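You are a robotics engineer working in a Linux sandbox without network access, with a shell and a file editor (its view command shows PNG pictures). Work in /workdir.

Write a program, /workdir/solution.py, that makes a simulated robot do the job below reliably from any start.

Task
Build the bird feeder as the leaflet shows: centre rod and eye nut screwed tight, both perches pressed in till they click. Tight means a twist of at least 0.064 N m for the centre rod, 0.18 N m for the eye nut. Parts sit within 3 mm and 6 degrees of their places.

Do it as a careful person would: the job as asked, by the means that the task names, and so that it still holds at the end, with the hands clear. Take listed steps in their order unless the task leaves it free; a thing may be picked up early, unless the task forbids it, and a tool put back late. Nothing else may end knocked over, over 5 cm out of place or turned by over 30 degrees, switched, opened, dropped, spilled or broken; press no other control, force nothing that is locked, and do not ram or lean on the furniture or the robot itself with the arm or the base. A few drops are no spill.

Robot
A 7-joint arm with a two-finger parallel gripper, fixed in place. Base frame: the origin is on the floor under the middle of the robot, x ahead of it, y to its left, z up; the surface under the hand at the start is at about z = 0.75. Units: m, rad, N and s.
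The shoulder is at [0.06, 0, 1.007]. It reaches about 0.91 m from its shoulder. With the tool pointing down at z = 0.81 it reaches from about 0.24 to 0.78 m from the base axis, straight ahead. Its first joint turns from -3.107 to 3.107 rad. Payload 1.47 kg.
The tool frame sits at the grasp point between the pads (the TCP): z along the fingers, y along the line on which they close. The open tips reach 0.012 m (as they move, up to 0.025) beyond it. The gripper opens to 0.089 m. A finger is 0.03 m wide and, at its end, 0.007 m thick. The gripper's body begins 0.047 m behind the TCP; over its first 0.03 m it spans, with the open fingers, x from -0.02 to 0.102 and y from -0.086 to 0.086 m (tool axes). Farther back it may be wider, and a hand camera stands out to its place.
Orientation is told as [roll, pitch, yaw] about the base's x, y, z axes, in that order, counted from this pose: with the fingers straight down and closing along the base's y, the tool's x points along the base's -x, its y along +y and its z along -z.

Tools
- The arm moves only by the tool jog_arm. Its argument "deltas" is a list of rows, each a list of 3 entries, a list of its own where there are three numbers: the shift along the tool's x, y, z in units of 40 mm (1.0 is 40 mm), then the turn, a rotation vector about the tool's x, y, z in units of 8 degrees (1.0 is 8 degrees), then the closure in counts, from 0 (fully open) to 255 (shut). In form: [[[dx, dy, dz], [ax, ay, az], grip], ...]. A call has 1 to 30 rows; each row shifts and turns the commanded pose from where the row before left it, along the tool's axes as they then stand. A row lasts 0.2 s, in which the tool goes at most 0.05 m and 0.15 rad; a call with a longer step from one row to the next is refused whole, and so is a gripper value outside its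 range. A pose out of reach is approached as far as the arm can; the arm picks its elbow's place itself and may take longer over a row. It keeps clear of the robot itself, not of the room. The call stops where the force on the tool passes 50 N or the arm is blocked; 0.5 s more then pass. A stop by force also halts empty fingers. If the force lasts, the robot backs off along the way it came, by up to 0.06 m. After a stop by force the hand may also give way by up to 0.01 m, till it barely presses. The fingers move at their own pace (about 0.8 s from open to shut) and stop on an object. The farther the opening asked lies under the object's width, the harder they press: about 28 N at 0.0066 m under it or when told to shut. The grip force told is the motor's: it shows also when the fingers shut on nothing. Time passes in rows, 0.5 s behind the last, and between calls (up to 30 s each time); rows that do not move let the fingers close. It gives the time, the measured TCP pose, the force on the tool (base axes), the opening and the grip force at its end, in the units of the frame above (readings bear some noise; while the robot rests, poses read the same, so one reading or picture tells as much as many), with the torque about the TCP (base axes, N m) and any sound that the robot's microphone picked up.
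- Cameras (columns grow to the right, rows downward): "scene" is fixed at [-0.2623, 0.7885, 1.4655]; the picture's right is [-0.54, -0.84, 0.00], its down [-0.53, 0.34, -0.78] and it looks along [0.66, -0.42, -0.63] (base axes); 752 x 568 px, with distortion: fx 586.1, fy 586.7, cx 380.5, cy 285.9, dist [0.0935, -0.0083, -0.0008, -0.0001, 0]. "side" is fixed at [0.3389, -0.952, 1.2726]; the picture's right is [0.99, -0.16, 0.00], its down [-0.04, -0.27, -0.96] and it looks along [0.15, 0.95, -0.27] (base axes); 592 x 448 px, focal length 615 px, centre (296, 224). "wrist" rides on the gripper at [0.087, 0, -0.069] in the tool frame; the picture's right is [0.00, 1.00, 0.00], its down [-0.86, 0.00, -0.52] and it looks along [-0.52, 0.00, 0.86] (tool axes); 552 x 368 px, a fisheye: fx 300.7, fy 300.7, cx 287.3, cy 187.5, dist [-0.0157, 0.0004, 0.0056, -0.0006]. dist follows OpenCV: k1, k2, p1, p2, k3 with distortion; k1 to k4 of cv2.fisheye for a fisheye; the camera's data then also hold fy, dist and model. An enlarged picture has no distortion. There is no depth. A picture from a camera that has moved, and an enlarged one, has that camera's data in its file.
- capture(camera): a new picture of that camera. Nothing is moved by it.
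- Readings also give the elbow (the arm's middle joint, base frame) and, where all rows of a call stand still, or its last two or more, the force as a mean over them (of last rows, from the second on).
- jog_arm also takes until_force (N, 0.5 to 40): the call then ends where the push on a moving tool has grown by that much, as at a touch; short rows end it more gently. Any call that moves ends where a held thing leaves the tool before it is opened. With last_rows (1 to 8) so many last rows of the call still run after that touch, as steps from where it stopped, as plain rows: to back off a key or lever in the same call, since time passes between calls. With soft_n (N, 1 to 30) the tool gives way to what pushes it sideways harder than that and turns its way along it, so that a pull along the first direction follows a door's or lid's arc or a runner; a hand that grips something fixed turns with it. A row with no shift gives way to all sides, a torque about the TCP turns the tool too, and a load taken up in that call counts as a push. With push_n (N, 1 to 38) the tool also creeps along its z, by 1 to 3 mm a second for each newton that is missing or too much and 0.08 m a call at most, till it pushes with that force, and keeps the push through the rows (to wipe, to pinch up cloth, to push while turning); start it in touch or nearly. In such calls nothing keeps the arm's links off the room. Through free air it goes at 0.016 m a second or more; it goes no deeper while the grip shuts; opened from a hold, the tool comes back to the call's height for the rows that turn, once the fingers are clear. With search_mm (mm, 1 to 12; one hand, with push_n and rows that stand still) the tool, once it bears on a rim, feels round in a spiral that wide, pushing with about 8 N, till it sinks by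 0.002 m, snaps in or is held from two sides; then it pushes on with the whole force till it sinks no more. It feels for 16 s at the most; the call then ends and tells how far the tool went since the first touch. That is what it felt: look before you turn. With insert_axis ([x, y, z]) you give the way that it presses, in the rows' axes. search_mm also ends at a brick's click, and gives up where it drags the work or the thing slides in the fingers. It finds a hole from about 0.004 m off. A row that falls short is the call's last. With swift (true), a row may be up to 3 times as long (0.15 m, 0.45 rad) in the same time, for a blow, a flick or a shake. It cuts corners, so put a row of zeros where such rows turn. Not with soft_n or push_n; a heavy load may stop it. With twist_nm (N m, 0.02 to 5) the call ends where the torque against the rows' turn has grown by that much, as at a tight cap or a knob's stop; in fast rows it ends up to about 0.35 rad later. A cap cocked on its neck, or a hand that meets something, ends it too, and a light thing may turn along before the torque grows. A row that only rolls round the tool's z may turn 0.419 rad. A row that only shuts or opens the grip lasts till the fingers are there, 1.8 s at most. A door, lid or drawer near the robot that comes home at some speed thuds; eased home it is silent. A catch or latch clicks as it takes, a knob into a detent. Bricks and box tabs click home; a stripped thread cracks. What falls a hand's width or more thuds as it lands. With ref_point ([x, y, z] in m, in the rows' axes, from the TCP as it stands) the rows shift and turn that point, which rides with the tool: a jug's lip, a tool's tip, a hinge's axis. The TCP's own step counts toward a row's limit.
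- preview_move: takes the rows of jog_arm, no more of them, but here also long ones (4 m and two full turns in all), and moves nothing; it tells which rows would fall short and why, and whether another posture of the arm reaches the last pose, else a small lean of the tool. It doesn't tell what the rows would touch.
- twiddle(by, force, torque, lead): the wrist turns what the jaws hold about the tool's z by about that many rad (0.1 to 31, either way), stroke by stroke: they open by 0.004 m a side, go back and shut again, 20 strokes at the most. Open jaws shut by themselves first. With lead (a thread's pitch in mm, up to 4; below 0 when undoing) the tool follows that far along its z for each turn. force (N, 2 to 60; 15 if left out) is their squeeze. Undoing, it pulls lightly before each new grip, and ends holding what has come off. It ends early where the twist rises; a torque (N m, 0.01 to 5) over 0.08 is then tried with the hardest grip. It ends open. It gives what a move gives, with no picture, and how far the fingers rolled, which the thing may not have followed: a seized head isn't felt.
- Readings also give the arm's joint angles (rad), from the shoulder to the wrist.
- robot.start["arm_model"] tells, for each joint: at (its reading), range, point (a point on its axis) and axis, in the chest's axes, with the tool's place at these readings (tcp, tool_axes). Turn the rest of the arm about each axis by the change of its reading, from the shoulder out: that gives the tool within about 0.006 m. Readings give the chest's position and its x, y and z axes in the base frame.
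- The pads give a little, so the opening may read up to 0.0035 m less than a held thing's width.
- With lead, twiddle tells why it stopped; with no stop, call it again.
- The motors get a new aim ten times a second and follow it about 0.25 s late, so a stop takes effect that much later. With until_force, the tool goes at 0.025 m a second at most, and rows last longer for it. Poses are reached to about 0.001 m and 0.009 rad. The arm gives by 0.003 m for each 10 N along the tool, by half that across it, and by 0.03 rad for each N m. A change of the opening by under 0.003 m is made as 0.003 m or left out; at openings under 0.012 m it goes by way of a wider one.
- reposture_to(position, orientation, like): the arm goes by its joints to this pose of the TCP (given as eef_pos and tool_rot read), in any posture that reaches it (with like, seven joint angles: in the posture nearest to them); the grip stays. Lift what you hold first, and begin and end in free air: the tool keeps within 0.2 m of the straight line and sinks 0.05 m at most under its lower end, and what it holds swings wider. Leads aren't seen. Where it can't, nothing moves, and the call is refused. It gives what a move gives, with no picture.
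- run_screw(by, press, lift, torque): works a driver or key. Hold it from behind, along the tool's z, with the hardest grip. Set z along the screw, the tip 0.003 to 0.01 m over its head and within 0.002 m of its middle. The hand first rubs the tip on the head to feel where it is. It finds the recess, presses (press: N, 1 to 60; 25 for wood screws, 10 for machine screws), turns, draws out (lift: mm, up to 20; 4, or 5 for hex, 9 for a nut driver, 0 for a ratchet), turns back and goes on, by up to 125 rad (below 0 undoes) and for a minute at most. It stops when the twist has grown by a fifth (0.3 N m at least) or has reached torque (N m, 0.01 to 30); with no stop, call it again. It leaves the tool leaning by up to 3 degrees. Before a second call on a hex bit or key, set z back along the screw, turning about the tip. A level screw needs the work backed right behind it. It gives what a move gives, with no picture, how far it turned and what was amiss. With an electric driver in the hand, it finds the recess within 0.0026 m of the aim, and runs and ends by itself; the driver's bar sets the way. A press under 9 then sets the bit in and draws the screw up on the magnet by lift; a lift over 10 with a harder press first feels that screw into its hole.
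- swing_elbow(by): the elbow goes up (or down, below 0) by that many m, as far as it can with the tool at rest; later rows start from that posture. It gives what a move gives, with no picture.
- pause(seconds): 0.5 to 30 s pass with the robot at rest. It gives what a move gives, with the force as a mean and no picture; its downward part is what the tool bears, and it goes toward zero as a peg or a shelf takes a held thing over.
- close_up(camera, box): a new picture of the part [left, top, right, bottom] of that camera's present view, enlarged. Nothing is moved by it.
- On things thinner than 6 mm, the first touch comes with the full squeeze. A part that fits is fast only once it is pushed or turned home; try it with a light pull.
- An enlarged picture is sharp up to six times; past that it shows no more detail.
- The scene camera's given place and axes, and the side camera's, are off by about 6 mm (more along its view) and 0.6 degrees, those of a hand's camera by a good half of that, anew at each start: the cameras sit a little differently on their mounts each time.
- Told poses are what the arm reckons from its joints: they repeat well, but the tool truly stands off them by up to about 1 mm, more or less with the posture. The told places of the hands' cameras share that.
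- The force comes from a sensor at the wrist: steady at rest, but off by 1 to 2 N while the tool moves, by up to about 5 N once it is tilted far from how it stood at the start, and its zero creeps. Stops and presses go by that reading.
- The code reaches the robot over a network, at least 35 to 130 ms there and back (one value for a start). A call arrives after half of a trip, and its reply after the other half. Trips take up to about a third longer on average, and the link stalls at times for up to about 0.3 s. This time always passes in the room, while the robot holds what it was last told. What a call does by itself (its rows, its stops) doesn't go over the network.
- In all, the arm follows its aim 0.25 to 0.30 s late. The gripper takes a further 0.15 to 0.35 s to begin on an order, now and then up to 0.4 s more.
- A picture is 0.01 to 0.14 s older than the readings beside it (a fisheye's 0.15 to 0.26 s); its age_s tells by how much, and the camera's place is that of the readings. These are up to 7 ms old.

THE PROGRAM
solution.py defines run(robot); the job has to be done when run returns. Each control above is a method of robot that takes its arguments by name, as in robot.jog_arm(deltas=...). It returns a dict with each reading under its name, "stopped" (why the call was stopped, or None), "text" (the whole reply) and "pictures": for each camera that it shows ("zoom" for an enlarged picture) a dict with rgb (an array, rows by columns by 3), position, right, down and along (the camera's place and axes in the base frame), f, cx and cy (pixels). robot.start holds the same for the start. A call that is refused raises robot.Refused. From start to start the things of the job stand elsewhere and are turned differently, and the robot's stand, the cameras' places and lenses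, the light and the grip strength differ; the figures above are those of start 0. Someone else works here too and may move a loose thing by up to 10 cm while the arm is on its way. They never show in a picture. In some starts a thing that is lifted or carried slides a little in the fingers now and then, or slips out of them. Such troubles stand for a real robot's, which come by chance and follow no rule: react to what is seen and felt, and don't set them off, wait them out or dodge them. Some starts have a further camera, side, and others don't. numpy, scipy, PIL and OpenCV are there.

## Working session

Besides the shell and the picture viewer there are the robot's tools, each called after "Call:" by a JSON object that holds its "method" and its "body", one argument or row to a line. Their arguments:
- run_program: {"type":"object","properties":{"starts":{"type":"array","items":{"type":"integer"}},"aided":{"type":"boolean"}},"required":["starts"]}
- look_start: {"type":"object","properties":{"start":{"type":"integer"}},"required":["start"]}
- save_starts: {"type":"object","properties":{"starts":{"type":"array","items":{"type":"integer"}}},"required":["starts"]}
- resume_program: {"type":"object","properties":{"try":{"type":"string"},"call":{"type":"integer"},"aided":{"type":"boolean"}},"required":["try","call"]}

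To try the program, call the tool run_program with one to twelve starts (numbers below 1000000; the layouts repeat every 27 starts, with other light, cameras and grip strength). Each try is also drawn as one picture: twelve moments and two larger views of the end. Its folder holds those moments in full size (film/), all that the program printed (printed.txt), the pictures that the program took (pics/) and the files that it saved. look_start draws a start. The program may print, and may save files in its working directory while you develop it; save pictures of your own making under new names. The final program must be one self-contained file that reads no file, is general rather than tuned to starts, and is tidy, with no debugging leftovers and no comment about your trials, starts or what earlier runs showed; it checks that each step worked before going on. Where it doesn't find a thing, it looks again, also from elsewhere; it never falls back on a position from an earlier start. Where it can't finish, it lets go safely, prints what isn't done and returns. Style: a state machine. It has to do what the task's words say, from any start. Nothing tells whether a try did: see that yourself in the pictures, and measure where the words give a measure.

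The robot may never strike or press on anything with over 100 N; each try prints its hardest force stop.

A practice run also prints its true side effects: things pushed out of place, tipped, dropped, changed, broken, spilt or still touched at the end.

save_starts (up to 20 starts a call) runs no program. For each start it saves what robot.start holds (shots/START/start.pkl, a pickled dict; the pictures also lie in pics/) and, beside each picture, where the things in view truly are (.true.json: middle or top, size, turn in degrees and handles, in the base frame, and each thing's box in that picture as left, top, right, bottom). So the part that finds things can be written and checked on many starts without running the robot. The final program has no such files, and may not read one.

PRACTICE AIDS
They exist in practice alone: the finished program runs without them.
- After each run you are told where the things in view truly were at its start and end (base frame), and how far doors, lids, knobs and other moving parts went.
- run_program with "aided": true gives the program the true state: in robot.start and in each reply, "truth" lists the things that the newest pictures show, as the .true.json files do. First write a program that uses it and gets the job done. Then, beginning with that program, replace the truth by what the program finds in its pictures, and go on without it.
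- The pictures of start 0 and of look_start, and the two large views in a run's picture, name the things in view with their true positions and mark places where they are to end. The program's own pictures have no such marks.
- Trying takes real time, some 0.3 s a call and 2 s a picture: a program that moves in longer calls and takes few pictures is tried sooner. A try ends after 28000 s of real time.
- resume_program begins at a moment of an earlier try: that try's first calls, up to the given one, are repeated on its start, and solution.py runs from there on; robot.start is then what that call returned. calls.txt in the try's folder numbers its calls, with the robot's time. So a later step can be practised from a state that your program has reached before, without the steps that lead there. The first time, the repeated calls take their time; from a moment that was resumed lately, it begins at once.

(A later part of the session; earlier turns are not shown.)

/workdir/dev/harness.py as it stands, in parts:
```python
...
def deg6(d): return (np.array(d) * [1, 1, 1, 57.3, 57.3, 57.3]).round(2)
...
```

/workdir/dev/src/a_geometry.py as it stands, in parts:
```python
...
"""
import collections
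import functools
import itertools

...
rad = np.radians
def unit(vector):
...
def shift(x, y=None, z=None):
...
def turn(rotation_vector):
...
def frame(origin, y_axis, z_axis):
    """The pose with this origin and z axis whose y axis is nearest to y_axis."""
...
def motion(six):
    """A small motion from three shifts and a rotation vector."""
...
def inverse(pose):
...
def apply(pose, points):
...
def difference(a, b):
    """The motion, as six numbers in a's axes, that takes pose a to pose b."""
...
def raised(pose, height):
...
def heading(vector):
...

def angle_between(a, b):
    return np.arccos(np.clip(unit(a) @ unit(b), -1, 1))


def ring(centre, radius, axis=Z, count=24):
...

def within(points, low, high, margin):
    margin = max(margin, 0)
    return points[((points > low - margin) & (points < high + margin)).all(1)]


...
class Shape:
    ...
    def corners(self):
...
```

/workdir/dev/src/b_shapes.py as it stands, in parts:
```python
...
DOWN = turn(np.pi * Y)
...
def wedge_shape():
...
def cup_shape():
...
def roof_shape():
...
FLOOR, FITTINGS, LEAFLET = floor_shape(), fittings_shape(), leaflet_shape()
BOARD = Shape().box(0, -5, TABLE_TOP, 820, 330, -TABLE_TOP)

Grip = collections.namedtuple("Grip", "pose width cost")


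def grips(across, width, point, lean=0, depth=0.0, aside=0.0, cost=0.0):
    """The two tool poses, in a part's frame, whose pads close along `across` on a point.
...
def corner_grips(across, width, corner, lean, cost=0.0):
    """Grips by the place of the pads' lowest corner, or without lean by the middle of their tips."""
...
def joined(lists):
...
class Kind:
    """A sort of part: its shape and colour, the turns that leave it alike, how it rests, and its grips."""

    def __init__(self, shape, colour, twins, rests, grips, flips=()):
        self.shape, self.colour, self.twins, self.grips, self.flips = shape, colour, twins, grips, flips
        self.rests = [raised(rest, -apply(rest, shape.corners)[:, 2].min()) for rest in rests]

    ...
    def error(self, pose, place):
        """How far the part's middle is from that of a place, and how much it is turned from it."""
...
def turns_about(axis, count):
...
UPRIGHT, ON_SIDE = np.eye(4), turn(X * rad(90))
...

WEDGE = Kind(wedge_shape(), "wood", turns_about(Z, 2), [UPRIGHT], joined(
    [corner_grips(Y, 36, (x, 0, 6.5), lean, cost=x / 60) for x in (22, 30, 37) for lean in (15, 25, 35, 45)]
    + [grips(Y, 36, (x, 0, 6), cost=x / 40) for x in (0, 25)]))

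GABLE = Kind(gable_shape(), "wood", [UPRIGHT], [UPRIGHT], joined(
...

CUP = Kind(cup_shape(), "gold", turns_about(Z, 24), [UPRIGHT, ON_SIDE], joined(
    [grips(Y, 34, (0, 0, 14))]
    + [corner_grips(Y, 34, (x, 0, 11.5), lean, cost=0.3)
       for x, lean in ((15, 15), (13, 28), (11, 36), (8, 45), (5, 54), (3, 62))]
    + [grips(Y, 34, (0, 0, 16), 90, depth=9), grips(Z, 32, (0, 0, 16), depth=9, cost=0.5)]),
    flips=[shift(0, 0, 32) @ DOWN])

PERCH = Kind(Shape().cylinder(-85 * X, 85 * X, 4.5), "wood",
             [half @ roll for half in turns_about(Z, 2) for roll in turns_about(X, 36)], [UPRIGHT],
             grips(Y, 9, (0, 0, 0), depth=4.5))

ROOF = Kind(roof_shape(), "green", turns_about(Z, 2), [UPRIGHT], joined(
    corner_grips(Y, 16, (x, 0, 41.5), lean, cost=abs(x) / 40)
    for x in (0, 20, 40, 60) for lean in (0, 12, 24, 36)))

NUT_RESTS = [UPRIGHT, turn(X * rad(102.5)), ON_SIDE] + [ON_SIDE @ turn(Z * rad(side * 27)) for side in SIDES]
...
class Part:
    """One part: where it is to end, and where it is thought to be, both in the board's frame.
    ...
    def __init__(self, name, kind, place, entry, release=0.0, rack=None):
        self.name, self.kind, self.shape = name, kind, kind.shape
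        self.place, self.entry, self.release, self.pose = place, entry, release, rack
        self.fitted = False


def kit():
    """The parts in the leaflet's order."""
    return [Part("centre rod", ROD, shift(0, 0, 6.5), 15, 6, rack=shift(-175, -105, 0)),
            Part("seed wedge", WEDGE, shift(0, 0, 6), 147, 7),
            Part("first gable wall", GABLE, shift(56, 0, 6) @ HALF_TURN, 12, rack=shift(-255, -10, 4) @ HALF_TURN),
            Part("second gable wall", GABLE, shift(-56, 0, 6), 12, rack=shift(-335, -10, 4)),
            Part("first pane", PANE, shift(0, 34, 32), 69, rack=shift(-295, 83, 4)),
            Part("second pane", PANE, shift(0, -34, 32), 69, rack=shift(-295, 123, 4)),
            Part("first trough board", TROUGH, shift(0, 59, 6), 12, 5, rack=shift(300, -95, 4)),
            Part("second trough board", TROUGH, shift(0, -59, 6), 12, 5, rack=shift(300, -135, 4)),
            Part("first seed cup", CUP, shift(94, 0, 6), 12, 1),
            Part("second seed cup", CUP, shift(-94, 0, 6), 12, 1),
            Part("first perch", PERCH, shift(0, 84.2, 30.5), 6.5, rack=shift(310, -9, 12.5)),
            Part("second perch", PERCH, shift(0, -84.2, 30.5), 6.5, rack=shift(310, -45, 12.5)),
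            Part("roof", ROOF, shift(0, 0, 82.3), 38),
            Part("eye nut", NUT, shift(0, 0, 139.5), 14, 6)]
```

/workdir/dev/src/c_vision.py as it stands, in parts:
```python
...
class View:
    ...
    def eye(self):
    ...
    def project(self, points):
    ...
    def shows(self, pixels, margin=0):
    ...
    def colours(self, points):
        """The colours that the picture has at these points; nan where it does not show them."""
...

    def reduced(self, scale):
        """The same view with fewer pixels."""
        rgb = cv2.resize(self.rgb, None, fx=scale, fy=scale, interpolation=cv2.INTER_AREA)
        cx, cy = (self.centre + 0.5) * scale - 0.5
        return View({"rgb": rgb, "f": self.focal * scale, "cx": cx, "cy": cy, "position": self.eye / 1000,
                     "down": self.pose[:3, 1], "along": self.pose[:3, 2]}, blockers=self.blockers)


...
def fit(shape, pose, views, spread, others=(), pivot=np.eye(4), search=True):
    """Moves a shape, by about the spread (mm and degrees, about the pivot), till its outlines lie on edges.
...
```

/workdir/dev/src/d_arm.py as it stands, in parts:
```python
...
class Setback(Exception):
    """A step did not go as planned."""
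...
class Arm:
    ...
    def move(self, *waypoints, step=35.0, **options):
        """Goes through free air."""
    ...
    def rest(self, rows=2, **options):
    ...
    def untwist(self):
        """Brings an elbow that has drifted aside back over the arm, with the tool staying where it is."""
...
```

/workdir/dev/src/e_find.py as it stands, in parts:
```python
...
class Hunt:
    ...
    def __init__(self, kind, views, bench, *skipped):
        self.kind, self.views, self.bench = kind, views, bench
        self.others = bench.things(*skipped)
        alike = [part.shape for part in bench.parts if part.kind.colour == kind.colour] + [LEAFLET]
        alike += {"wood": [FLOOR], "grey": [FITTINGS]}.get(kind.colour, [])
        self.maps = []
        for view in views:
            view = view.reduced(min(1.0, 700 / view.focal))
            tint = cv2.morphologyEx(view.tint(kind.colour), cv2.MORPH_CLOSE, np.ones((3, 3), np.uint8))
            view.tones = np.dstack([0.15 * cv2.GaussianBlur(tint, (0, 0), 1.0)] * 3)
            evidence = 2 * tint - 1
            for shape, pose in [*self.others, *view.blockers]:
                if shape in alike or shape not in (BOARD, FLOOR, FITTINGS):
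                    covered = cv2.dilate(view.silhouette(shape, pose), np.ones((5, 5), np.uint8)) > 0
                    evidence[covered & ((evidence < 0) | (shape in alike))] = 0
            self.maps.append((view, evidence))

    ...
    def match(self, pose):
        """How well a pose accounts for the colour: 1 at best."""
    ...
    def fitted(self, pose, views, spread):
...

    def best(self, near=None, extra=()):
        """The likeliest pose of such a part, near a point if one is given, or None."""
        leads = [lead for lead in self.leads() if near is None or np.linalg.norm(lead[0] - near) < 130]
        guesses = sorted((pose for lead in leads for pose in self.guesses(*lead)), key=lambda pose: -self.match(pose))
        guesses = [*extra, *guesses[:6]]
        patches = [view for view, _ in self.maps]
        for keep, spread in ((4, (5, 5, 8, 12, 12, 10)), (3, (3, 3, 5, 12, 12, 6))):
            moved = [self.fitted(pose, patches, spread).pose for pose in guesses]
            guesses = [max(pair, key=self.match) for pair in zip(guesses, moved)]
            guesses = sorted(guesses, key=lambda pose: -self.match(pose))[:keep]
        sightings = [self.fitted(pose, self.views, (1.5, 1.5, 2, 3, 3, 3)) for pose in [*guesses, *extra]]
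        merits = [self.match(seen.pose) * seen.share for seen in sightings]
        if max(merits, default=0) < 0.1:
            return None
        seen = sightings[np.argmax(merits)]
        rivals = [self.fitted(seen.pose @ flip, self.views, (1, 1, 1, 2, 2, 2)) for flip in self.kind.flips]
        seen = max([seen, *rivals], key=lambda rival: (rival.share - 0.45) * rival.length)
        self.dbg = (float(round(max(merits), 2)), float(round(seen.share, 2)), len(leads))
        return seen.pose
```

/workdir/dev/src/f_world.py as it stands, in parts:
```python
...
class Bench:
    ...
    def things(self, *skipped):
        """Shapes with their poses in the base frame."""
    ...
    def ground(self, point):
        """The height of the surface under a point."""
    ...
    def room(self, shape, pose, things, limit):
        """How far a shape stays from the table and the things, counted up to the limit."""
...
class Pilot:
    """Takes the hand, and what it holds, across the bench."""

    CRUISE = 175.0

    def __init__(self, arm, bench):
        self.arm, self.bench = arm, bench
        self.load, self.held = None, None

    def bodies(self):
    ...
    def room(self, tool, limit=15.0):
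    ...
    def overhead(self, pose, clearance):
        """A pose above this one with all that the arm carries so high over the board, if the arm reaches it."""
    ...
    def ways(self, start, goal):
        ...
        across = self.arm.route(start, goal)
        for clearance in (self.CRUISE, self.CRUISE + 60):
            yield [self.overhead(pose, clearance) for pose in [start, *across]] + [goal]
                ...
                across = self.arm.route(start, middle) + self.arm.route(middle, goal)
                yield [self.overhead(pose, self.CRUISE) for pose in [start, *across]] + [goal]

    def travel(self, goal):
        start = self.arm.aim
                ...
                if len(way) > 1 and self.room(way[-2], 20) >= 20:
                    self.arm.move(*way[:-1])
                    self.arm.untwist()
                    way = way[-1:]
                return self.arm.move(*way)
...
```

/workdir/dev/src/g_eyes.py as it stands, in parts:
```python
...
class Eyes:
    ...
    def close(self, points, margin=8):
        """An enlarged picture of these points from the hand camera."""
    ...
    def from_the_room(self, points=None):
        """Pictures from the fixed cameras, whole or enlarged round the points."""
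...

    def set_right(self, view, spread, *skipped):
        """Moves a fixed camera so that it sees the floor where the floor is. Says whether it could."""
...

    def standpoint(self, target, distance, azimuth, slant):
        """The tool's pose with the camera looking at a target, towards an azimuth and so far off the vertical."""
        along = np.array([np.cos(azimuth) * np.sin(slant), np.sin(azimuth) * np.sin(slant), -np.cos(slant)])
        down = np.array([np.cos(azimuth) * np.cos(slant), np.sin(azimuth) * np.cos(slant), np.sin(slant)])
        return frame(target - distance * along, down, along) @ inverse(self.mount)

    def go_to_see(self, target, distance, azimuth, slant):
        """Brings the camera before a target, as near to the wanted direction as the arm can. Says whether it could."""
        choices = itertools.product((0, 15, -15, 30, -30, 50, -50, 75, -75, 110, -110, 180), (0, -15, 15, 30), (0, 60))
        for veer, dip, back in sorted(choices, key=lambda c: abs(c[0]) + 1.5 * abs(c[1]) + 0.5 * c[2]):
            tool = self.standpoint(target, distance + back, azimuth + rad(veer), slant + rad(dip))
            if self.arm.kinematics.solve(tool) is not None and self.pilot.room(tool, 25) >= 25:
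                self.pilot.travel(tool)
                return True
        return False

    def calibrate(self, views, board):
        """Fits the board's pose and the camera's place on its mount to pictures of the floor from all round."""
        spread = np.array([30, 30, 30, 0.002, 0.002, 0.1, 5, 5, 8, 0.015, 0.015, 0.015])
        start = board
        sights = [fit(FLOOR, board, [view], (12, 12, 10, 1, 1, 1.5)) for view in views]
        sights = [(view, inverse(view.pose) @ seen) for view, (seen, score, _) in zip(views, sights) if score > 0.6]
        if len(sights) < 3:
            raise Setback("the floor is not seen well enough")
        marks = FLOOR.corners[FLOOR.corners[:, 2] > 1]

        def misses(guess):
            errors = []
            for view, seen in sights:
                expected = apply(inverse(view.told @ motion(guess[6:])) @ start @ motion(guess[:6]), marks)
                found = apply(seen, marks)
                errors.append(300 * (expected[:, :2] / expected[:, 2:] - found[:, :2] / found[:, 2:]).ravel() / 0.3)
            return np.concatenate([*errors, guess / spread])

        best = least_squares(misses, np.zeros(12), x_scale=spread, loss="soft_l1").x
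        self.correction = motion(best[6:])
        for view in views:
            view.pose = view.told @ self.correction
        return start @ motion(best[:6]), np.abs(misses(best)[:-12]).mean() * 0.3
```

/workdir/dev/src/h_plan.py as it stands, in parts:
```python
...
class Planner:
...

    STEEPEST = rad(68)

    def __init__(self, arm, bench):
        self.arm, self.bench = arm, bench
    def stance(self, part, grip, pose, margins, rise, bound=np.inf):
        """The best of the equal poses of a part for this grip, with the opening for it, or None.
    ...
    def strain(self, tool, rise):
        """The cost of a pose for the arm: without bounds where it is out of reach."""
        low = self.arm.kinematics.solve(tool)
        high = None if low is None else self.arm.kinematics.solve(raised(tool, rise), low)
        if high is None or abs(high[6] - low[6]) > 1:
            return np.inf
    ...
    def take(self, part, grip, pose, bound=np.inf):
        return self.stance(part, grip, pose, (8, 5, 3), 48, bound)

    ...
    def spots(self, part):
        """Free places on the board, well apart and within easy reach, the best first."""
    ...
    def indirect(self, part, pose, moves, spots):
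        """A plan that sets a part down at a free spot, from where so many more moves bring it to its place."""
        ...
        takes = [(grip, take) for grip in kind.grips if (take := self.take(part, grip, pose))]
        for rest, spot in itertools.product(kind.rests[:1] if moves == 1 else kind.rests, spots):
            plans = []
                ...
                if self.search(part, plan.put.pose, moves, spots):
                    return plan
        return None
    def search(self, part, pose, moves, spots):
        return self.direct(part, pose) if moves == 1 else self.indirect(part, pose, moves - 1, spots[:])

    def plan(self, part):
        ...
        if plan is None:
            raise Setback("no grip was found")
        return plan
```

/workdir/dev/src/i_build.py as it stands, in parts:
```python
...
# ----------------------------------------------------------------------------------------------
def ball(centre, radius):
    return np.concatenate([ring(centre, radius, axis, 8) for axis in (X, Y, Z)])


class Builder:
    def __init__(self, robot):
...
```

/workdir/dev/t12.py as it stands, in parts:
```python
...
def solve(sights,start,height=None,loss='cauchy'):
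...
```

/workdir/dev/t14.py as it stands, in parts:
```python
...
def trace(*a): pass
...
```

```bash
cd /workdir/dev; cp -r src old/src_020; python - <<'EOF'
import re
def sub(f,a,b,n=1):
    s=open('src/'+f).read(); assert s.count(a)>=1,(f,a); open('src/'+f,'w').write(s.replace(a,b) if n==0 else s.replace(a,b,n))
sub('a_geometry.py','import collections\n','import collections\nimport contextlib\n')
sub('a_geometry.py','''def within(''','''def ball(centre, radius):
    return np.concatenate([ring(centre, radius, axis, 8) for axis in (X, Y, Z)])


def within(''')
sub('a_geometry.py','''def angle_between(''','''def pointing(azimuth, slant):
    """The direction that is so far off straight down, towards an azimuth."""
    return np.array([np.cos(azimuth) * np.sin(slant), np.sin(azimuth) * np.sin(slant), -np.cos(slant)])


def about(point, rotation_vector):
    """A turn about a point."""
    return shift(point) @ turn(rotation_vector) @ shift(-np.asarray(point, float))


def angle_between(''')
# grips
sub('b_shapes.py','''Grip = collections.namedtuple("Grip", "pose width cost")
''','''Grip = collections.namedtuple("Grip", "pose width cost skew", defaults=[np.eye(4)])
''')
sub('b_shapes.py','''def __init__(self, shape, colour, twins, rests, grips, flips=()):
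        self.shape, self.colour, self.twins, self.grips, self.flips = shape, colour, twins, grips, flips''',
'''def __init__(self, shape, colour, twins, rests, grips):
        self.shape, self.colour, self.twins, self.grips = shape, colour, twins, grips''')
sub('b_shapes.py','''WEDGE = Kind(wedge_shape(), "wood", turns_about(Z, 2), [UPRIGHT], joined(
    [corner_grips(Y, 36, (x, 0, 6.5), lean, cost=x / 60) for x in (22, 30, 37) for lean in (15, 25, 35, 45)]
    + [grips(Y, 36, (x, 0, 6), cost=x / 40) for x in (0, 25)]))
''','''WEDGE_RESTS = [UPRIGHT, turn(-Y * rad(90)), ON_SIDE, turn(X * rad(124.6)), DOWN]
WEDGE = Kind(wedge_shape(), "wood", turns_about(Z, 2), WEDGE_RESTS, joined(
    [corner_grips(Y, 36, (x, 0, 6.5), lean, cost=x / 60) for x in (22, 30, 37) for lean in (15, 25, 35, 45)]
    + [grips(Y, 36, (x, 0, 6), cost=x / 40) for x in (0, 25)]
    + [grips(Y, 36, (x, 0, 14), lean, depth=6, cost=1) for x, lean in ((24, 70), (24, 90), (24, 135), (0, 180))]
    + [grips(Z, 36, (x, 0, 18), side * lean, depth=depth, cost=1)
       for side in SIDES for x, lean, depth in ((-24, 45, 4), (-24, 60, 4), (0, 90, 2), (0, 90, 8))]))
''')
sub('b_shapes.py','''CUP = Kind(cup_shape(), "gold", turns_about(Z, 24), [UPRIGHT, ON_SIDE], joined(
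    [grips(Y, 34, (0, 0, 14))]
    + [corner_grips(Y, 34, (x, 0, 11.5), lean, cost=0.3)
       for x, lean in ((15, 15), (13, 28), (11, 36), (8, 45), (5, 54), (3, 62))]
    + [grips(Y, 34, (0, 0, 16), 90, depth=9), grips(Z, 32, (0, 0, 16), depth=9, cost=0.5)]),
    flips=[shift(0, 0, 32) @ DOWN])
''','''OTHER_END = shift(0, 0, 32) @ DOWN
CUP = Kind(cup_shape(), "gold", turns_about(Z, 24), [UPRIGHT, ON_SIDE, DOWN], joined(
    [grips(Y, 34, (0, 0, 14))]
    + [corner_grips(Y, 34, (x, 0, 11.5), lean, cost=0.3)
       for x, lean in ((15, 15), (13, 28), (11, 36), (8, 45), (5, 54), (3, 62))]
    + [grips(Y, 34, (0, 0, 16), lean, depth=depth) for lean, depth in ((90, 9), (135, 4), (180, 4))]
    + [grips(Z, 32, (0, 0, 16), depth=9, cost=0.5)]))
''')
sub('b_shapes.py','''             grips(Y, 9, (0, 0, 0), depth=4.5))
''','''             grips(Y, 9, (0, 0, 0), depth=6) + grips(Y, 9, (0, 0, 0), depth=3.5, cost=1))
''')
sub('b_shapes.py','''ROOF = Kind(roof_shape(), "green", turns_about(Z, 2), [UPRIGHT], joined(
    corner_grips(Y, 16, (x, 0, 41.5), lean, cost=abs(x) / 40)
    for x in (0, 20, 40, 60) for lean in (0, 12, 24, 36)))
''','''ROOF = Kind(roof_shape(), "green", turns_about(Z, 2), [UPRIGHT], [
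    grip._replace(skew=about(41.5 * Z, X * rad(skew)))
    for x in (0, 20, 40, 60) for lean in (0, 12, 24, 36) for skew in (0, -7, 7, -14, 14)
    for grip in corner_grips(Y, 16, (x, 0, 41.5), lean, cost=x / 40 + abs(skew) / 2)])
''')
sub('b_shapes.py','''        self.fitted = False
''','''        self.fitted = False

    def sits(self):
        """Whether it is thought to be in its place."""
        distance, angle = self.kind.error(self.pose, self.place)
        return distance < 2.4 and angle < rad(5)
''')
sub('b_shapes.py','Part("first perch", PERCH, shift(0, 84.2, 30.5), 6.5,','Part("first perch", PERCH, shift(0, 84.2, 30.5), 6.5, 3.5,')
sub('b_shapes.py','Part("second perch", PERCH, shift(0, -84.2, 30.5), 6.5,','Part("second perch", PERCH, shift(0, -84.2, 30.5), 6.5, 3.5,')
# vision
sub('c_vision.py','''    def reduced(self, scale):
        """The same view with fewer pixels."""
''','''    def reduced(self, focal):
        """The same view with no longer a focal length than this."""
        scale = min(1.0, focal / self.focal)
''')
sub('e_find.py','view.reduced(min(1.0, 700 / view.focal))','view.reduced(700)')
s=open('src/e_find.py').read()
i=s.index('    def best(self')
s=s[:i]+'''    def levelled(self, pose):
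        """The pose laid flat on the ground, in the resting pose that is nearest to it."""
        shape = self.kind.shape
        ups = [(pose @ twin)[:3, :3] @ rest[2, :3] for twin in self.kind.twins for rest in self.kind.rests]
        up = max(ups, key=lambda up: up[2])
        centre = apply(pose, shape.centre)
        pose = about(centre, unit(np.cross(up, Z)) * angle_between(up, Z)) @ pose
        return raised(pose, self.bench.ground(centre) - apply(pose, shape.corners)[:, 2].min())

    def best(self, near=None, extra=()):
        """The likeliest pose of such a part, near a point if one is given, or None."""
        leads = [lead for lead in self.leads() if near is None or np.linalg.norm(lead[0] - near) < 130]
        guesses = sorted((pose for lead in leads for pose in self.guesses(*lead)), key=lambda pose: -self.match(pose))
        guesses = guesses[:4 + 2 * len(self.kind.rests)]
        flat = [self.fitted(pose, self.views, (3, 3, 0.3, 0.2, 0.2, 6)) for pose in guesses]
        guesses, patches = [*extra, *guesses], [view for view, _ in self.maps]
        for keep, spread in ((4, (5, 5, 8, 12, 12, 10)), (3, (3, 3, 5, 12, 12, 6))):
            moved = [self.fitted(pose, patches, spread).pose for pose in guesses]
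            guesses = [max(pair, key=self.match) for pair in zip(guesses, moved)]
            guesses = sorted(guesses, key=lambda pose: -self.match(pose))[:keep]
        free = [self.fitted(pose, self.views, (1.5, 1.5, 2, 3, 3, 3)) for pose in [*guesses, *extra]]
        flat += [self.fitted(self.levelled(seen.pose), self.views, (1.5, 1.5, 0.3, 0.2, 0.2, 3)) for seen in free]
        rated = [(self.match(seen.pose) * seen.share * favour, seen)
                 for sightings, favour in ((flat, 1.05), (free, 1.0)) for seen in sightings]
        merit, seen = max(rated, key=lambda item: item[0], default=(0, None))
        trace("hunt", len(leads), [round(float(m), 2) for m, _ in rated], seen and seen.share)
        return seen.pose if merit > 0.1 else None


def facing_mouth(pose, views):
    """A cup's pose, turned end for end if need be, from a view that faces one of its ends; None if none does."""
    facing, end, view = max(((unit(view.eye - apply(end, 32 * Z)) @ end[:3, 2], end, view)
                             for end in (pose, pose @ OTHER_END) for view in views), key=lambda item: item[0])
    *inside, rim = (np.log(view.colours(apply(end, ring(32 * Z, radius)))[:, :2].sum(1) + 20)
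                    for radius in (4, 8, 12, 15.5))
    darker = np.percentile(rim, 60) - np.percentile(inside, 25)
    trace("mouth", facing, darker)
    return None if facing < 0.55 or np.isnan(darker) else end if darker > 0.45 else end @ OTHER_END


'''
open('src/e_find.py','w').write(s)
# world
sub('f_world.py','''    CRUISE = 175.0
''','''    CLEARANCES = (100.0, 175.0, 235.0)
''')
sub('f_world.py','for clearance in (self.CRUISE, self.CRUISE + 60):','for clearance in self.CLEARANCES:')
sub('f_world.py','self.overhead(pose, self.CRUISE) for','self.overhead(pose, self.CLEARANCES[1]) for')
sub('f_world.py','''    def travel(self, goal):''','''    def can_stand(self, tool, room):
        return self.arm.kinematics.solve(tool) is not None and self.room(tool, room) >= room

    def travel(self, goal):''')
sub('f_world.py','''                    self.arm.move(*way[:-1])
                    self.arm.untwist()
''','''                    self.arm.move(*way[:-1])
                    self.arm.untwist()
''')
# eyes
s=open('src/g_eyes.py').read()
i=s.index('    def set_right(')
s=s[:i]+'''    def standpoint(self, target, distance, azimuth, slant):
        """The tool's pose with the camera looking at a target, towards an azimuth and so far off the vertical."""
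        along = pointing(azimuth, slant)
        return frame(target - distance * along, pointing(azimuth, slant + np.pi / 2), along) @ inverse(self.mount)

    def go_to_see(self, target, distance, azimuth, slant, most=180):
        """Brings the camera before a target, as near to the wanted direction as the arm can. Says whether it could."""
        veers = [veer for veer in (0, 15, -15, 30, -30, 50, -50, 75, -75, 110, -110, 180) if abs(veer) <= most]
        choices = itertools.product(veers, (0, -15, 15, 30), (0, 60))
        for veer, dip, back in sorted(choices, key=lambda c: abs(c[0]) + 1.5 * abs(c[1]) + 0.5 * c[2]):
            tool = self.standpoint(target, distance + back, azimuth + rad(veer), slant + rad(dip))
            if self.pilot.can_stand(tool, 25):
                self.pilot.travel(tool)
                return True
        return False

    def look_at(self, centre, shape, azimuth, slant, most=180):
        """A close picture, in a list, of a shape with its middle at this point; no picture if the arm can't."""
        radius = np.linalg.norm(np.ptp(shape.bounds, axis=0)) / 2
        if self.go_to_see(centre, 190 + 1.3 * radius, azimuth, slant, most):
            return [self.close(ball(centre, radius + 8), 4)]
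        return []

    def look_round(self, centre, shape):
        """Close pictures of a shape from above and from one side."""
        return joined(self.look_at(centre, shape, heading(centre) + rad(azimuth), rad(slant))
                      for azimuth, slant in ((140, 10), (220, 38)))

    def calibrate(self, views, height_known):
        """Fits the board's pose and the camera's place on its mount to pictures of the floor from all round.

        Returns by how much the pictures still disagree.
        """
        start = self.bench.board
        spread = np.array([30, 30, 0.1 if height_known else 30, 0.002, 0.002, 0.1, 4, 4, 8, 0.008, 0.008, 0.008])
        doubt = (5, 5, 5, 1, 1, 1.5) if height_known else (12, 12, 10, 1, 1, 1.5)
        sights = [(view, fit(FLOOR, start, [view], doubt)) for view in views]
        marks = FLOOR.corners[FLOOR.corners[:, 2] > 1]
        sights = [(view, apply(inverse(view.pose) @ seen.pose, marks)) for view, seen in sights if seen.share > 0.6]
        if len(sights) < 3:
            raise Setback("the floor is not seen well enough")

        def misses(guess):
            errors = []
            for view, found in sights:
                expected = apply(inverse(view.told @ motion(guess[6:])) @ start @ motion(guess[:6]), marks)
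                errors.append((expected[:, :2] * found[:, 2:] / expected[:, 2:] - found[:, :2]).ravel() / 0.3)
            return np.concatenate([*errors, guess / spread])

        best = least_squares(misses, np.zeros(12), x_scale=spread, loss="soft_l1").x
        best = least_squares(misses, best, x_scale=spread, loss="cauchy").x
        self.bench.board, self.correction = start @ motion(best[:6]), motion(best[6:])
        for view in views:
            view.pose = view.told @ self.correction
        return 0.3 * np.median(np.abs(misses(best)[:-12]))

    def calibrate_room(self):
        """Moves the fixed cameras so that they see the floor where it is, and does without those that don't."""
        board, fixed = self.bench.board, {}
        for (camera, whole), view in zip(self.fixed.items(), self.from_the_room(apply(board, FLOOR.corners))):
            seen = fit(FLOOR, board, [view], (14, 14, 10, 0.5, 0.5, 0.7), self.bench.things(FLOOR, BOARD))
            trace("room", camera, seen.share, seen.length, deg6(difference(board, seen.pose)))
            if seen.share > 0.55 and seen.length > 30:
                whole.pose = whole.told @ inverse(view.told) @ board @ inverse(seen.pose) @ view.pose
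                fixed[camera] = whole
        self.fixed = fixed

    def show_to_room(self):
        """Holds what is in the fingers up, with its face to a fixed camera, if the arm can."""
        for whole, place, veer, lean in itertools.product(
                self.fixed.values(), ((0, -110, 230), (0, -110, 280), (0, 0, 280)), rad([0, 25, -25]), rad([25, 10])):
            spot = apply(self.bench.board, place)
            azimuth = heading(whole.eye - spot) + veer
            face = pointing(azimuth, lean + np.pi / 2)
            tool = frame(spot, face * np.copysign(1, face @ self.arm.aim[:3, 1]), pointing(azimuth, lean))
            if whole.shows(whole.project(ball(spot, 90))).all() and self.pilot.can_stand(tool, 20):
                return self.pilot.travel(tool)


'''
open('src/g_eyes.py','w').write(s)
# planner
sub('h_plan.py','''        low = self.arm.kinematics.solve(tool)
        high = None if low is None else self.arm.kinematics.solve(raised(tool, rise), low)
''','''        low = self.arm.kinematics.solve(tool)
        high = None if low is None else self.arm.kinematics.solve(raised(tool, rise))
''')
sub('h_plan.py','return self.stance(part, grip, pose, (8, 5, 3), 48, bound)','return self.stance(part, grip._replace(pose=grip.skew @ grip.pose), pose, (8, 5, 3), self.HOVER, bound)')
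sub('h_plan.py','    STEEPEST = rad(68)\n','    STEEPEST = rad(68)\n    HOVER = 48\n')
sub('h_plan.py','itertools.product(kind.rests[:1] if moves == 1 else kind.rests, spots)','itertools.product(kind.rests, spots)')
sub('h_plan.py','self.indirect(part, pose, moves - 1, spots[:])','self.indirect(part, pose, moves - 1, spots)')
sub('h_plan.py','''        return plan''' if False else '''            raise Setback("no grip was found")
        return plan''','''            raise Setback("no grip was found")
        return plan


''')
EOF
tail -5 src/h_plan.py | cat -A | tail -4; grep -h "^    gap" ../runs/020_start{6,8,14}/trace.txt | awk '{print $2}' | tr '\n' ' '
```

```text
        return plan$
$
$
$
11.60 35.90 11.90 11.90 2.70 3.20 5.90 5.90 34.00 34.00 9.20 8.90 15.90 32.70 5.90 11.80 35.90 11.80 11.80 3.00 3.00 5.90 5.90 33.70 34.00 8.90 8.90 15.90 18.10 32.90 5.90 12.00 36.10 36.10 12.00 12.00 2.80 2.80 5.90 5.90 32.80 32.80 33.90 8.70 8.70 16.00 17.90 17.90 32.80 5.90 32.80 32.80 5.90 
```

```bash
cd /workdir/dev; grep -h -E "^    twist|stroke [0-9][0-9]? .*stopped" ../runs/020_start{6,8,9,10,11,13,14}/trace.txt | sed -E 's/\[ ?-?[0-9.]+ +-?[0-9.]+ +-?[0-9.]+ +-?[0-9.]+ +-?[0-9.]+ +-?[0-9.]+ *\].*//' | sed 's/, /,/g' | cut -c1-250; grep -h "^    check" ../runs/020_start{6,8}/trace.txt | cut -c1-110
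```

```text
    stroke 11 1.122 [0.05,-0.01,0.01] -6.15 [   0.09    0.16   -6.15    0.63    0.03 -164.51] [-0.1 -0.3  0. ] 11.60 stopped in row 16: the torque grew by the amount a
    twist [[10,7,4],[11,8,6],[15,12,11]]
    stroke 12 1.609 [-0.02,0.03,-0.06] -7.33 
    twist [[7,7,6],[11,10,9],[14,13,12],[15,12,11],[16,15,15],[14,15,14],[20,15,16],[21,19,18],[23,20,19],[17,10,8],[15,12,9],[17,10,8],[17,10,8],[19,12,9],[19,12,10],[24,14,11],[22,13,11],[22,22,13],[24,16,12],[25,15,13],[27,17,14],[26,18,15],[33,20
    stroke 8 1.131 [0.01,0.02,-0.02] -4.98 
    twist [[-1,-2,-2],[0,-1,-2],[-2,-2,-2],[-2,-3,-2],[-2,-3,-2],[-1,-2,-1],[-2,-3,-3],[-1,-1,-1],[-2,-3,-3],[-3,-3,-3],[-1,-3,-3],[-2,-2,-2],[-3,-3,-3],[-1,-3,-2],[-2,-3,-3],[-1,-2,-2],[1,0,0],[0,0,0],[-1,-1,-1],[-2,-3,-3],[-1,-2,-2],[0,0,-1],[0,-1,
    stroke 16 0.012 [-0.05,-0.19,-0.05] -5.34 
    twist [[9,6,5],[8,6,6],[10,8,8],[12,9,9],[11,10,9],[14,13,12],[17,16,15],[20,18,17],[22,19,19],[22,23,18],[22,20,19],[25,21,23],[26,24,22],[29,24,24],[30,26,25]]
    stroke 12 1.541 [-0.02,0.01,-0.04] -5.27 
    twist [[10,7,5],[14,10,9],[12,9,7],[18,15,14]]
    stroke 12 1.457 [0.08,0.02,-0.12] -5.77 
    twist [[10,8,6],[21,19,18],[25,25,24]]
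    stroke 11 1.229 [0.05,0.03,-0.05] -5.56 [  -0.76   -0.58   -5.56    0.14   -0.03 -162.07] [-1.2 -0.1  0.1] 11.50 stopped in row 16: the torque grew by the amount a
    twist [[12,11,11]]
    stroke 7 -1.22 [0.09,-0.03,0.0] -2.23 
    twist [[0,0,0],[1,0,0],[1,1,1],[2,0,0],[-1,0,1],[1,1,1],[2,2,2],[2,2,1],[1,1,0],[1,2,2],[1,2,1],[2,1,1],[2,3,2],[2,3,2],[3,2,1],[2,2,1],[2,1,1],[2,2,2],[3,2,2],[2,2,2],[2,2,1],[3,2,1],[2,1,2],[1,0,0]]
    stroke 12 -1.7 [-0.09,0.05,-0.06] -4.58 
    twist [[12,10,10],[15,13,14]]
    stroke 10 0.419 [0.06,0.07,-0.01] -5.61 
    twist [[1,-1,-1],[-1,-2,-2],[0,-1,-1],[1,0,0],[1,-1,-1],[1,0,0],[0,-1,-1],[0,-1,0],[0,-1,-2],[0,-1,-1],[0,-2,-1],[1,0,0],[1,0,0],[0,-1,-1],[0,-2,-2],[0,-1,-1],[0,-2,-1],[1,0,-1],[0,-1,-1],[0,-1,-1],[0,-1,-2],[-1,-2,-2],[-1,-1,-1],[1,-1,-1]]
    stroke 14 0.97 [-0.05,0.11,-0.05] -7.16 
    twist [[7,5,4],[8,6,5],[9,8,7],[11,10,9],[10,8,8],[12,11,11],[14,13,12],[16,15,14],[18,17,16],[18,18,11],[22,18,19],[23,19,19],[24,22,19],[25,22,22],[28,26,23]]
    check 0.83 [-0.34  0.19 -0.23  0.77 -0.17 -0.  ] TRUE [-0.9 -0.3  0.3] tilt 0/0
    check 0.57 [ 0.41 -0.47  1.19 -0.2   0.49 -0.37] TRUE [-0.7 -0.1 -0. ] tilt 0/0
    check 0.68 [ 0.65  0.32  0.11 -0.03 -0.23  0.18] TRUE [-0.8  0.9 -0.4] tilt 0/0
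    check 0.73 [-0.74 -0.36 -0.52  0.33  0.15 -0.14] TRUE [-0.9  0.8 -0.4] tilt 0/0
    check 0.98 [ 0.    0.1   1.6  -0.18 -0.02  0.07] TRUE [-0.5  0.4 -0. ] tilt 0/0
    check 0.94 [-0.   -0.26  1.7  -0.62 -0.21 -0.16] TRUE [ 0.8 -0.  -0. ] tilt 0/0
    check 0.67 [-0.26 -0.48 -0.3   1.03 -0.4   0.3 ] TRUE [-1.   0.5  0.1] tilt 0/0
    check 0.00 [0. 0. 0. 0. 0. 0.] TRUE [-0.8  0.6 -0.1] tilt 0/0
    check 0.76 [0.61 0.11 1.31 0.13 0.11 0.09] TRUE [ 0.1  0.5 -0.1] tilt 0/0
    check 0.78 [-0.72 -0.02  1.38 -0.16 -0.06 -0.13] TRUE [-1.9 -0.1 -0.2] tilt 0/0
    check 0.82 [-0.12  0.19  2.9  -0.   -0.32 -0.06] TRUE [-0.5  0.5 -0. ] tilt 8/0
    check 0.92 [-0.05 -0.04  0.48  0.    0.03 -0.04] TRUE [-0.3  1.   0.1] tilt 10/0
    check 0.69 [-0.5  -0.68 -0.44 -0.03 -0.15  0.33] TRUE [-0.9  1.1  0.2] tilt 0/0
    check 0.39 [ 0.15 -0.41  1.29 -0.37  0.88 21.28] TRUE [-0.2  0.3  0.6] tilt 0/0
    check 0.85 [-0.19  0.05  2.12 -0.1   0.16 -0.  ] TRUE [ 0.9 -0.5  0.6] tilt 0/0
    check 0.59 [-0.55 -0.99  0.59 -0.04  0.14  0.36] TRUE [ 0.2 -1.  -0.6] tilt 0/0
    check 0.70 [ 0.19  0.35 -0.17 -0.16 -0.18 -0.11] TRUE [ 1.   0.5 -0.9] tilt 0/0
    check 0.75 [-0.1  -0.04 -0.16  0.22 -0.12 -0.01] TRUE [ 0.9  0.4 -0.7] tilt 0/0
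    check 0.98 [-0.   -0.01  0.62  0.04  0.22 -0.24] TRUE [ 1.7  0.5 -0.5] tilt 0/0
    check 0.96 [ 0.   -0.11  1.08 -0.7   0.68 -0.2 ] TRUE [-0.1  0.4 -0.3] tilt 1/0
    check 0.62 [-0.24  0.12 -2.69  4.02 -0.   -0.17] TRUE [ 1.4  1.1 -0.6] tilt 0/0
    check 0.48 [-0.14  0.06 -0.9  -0.2  -0.32  0.09] TRUE [ 0.7  0.3 -0.6] tilt 0/0
    check 0.77 [ 0.21 -0.05  0.87 -0.03  0.17  0.2 ] TRUE [ 0.9  0.1 -0.9] tilt 0/0
    check 0.78 [ 0.31  0.02  1.16 -0.04  0.14 -0.17] TRUE [ 1.2 -0.1 -0.9] tilt 0/0
    check 0.84 [-0.15  0.05  2.16 -0.    0.25 -0.06] TRUE [ 1.2  0.  -0.7] tilt 10/0
    check 0.95 [ 0.03 -0.29 -0.68  0.   -0.05 -0.02] TRUE [ 0.5  0.8 -0.2] tilt 9/0
    check 0.78 [ 0.86 -0.11  1.03  0.15 -0.26  0.04] TRUE [ 1.5  0.6 -0.1] tilt 0/0
    check 0.80 [-0.28 -0.13 -0.68  0.55 -0.46 -4.04] TRUE [ 1.  -0.1  0.1] tilt 0/0
```

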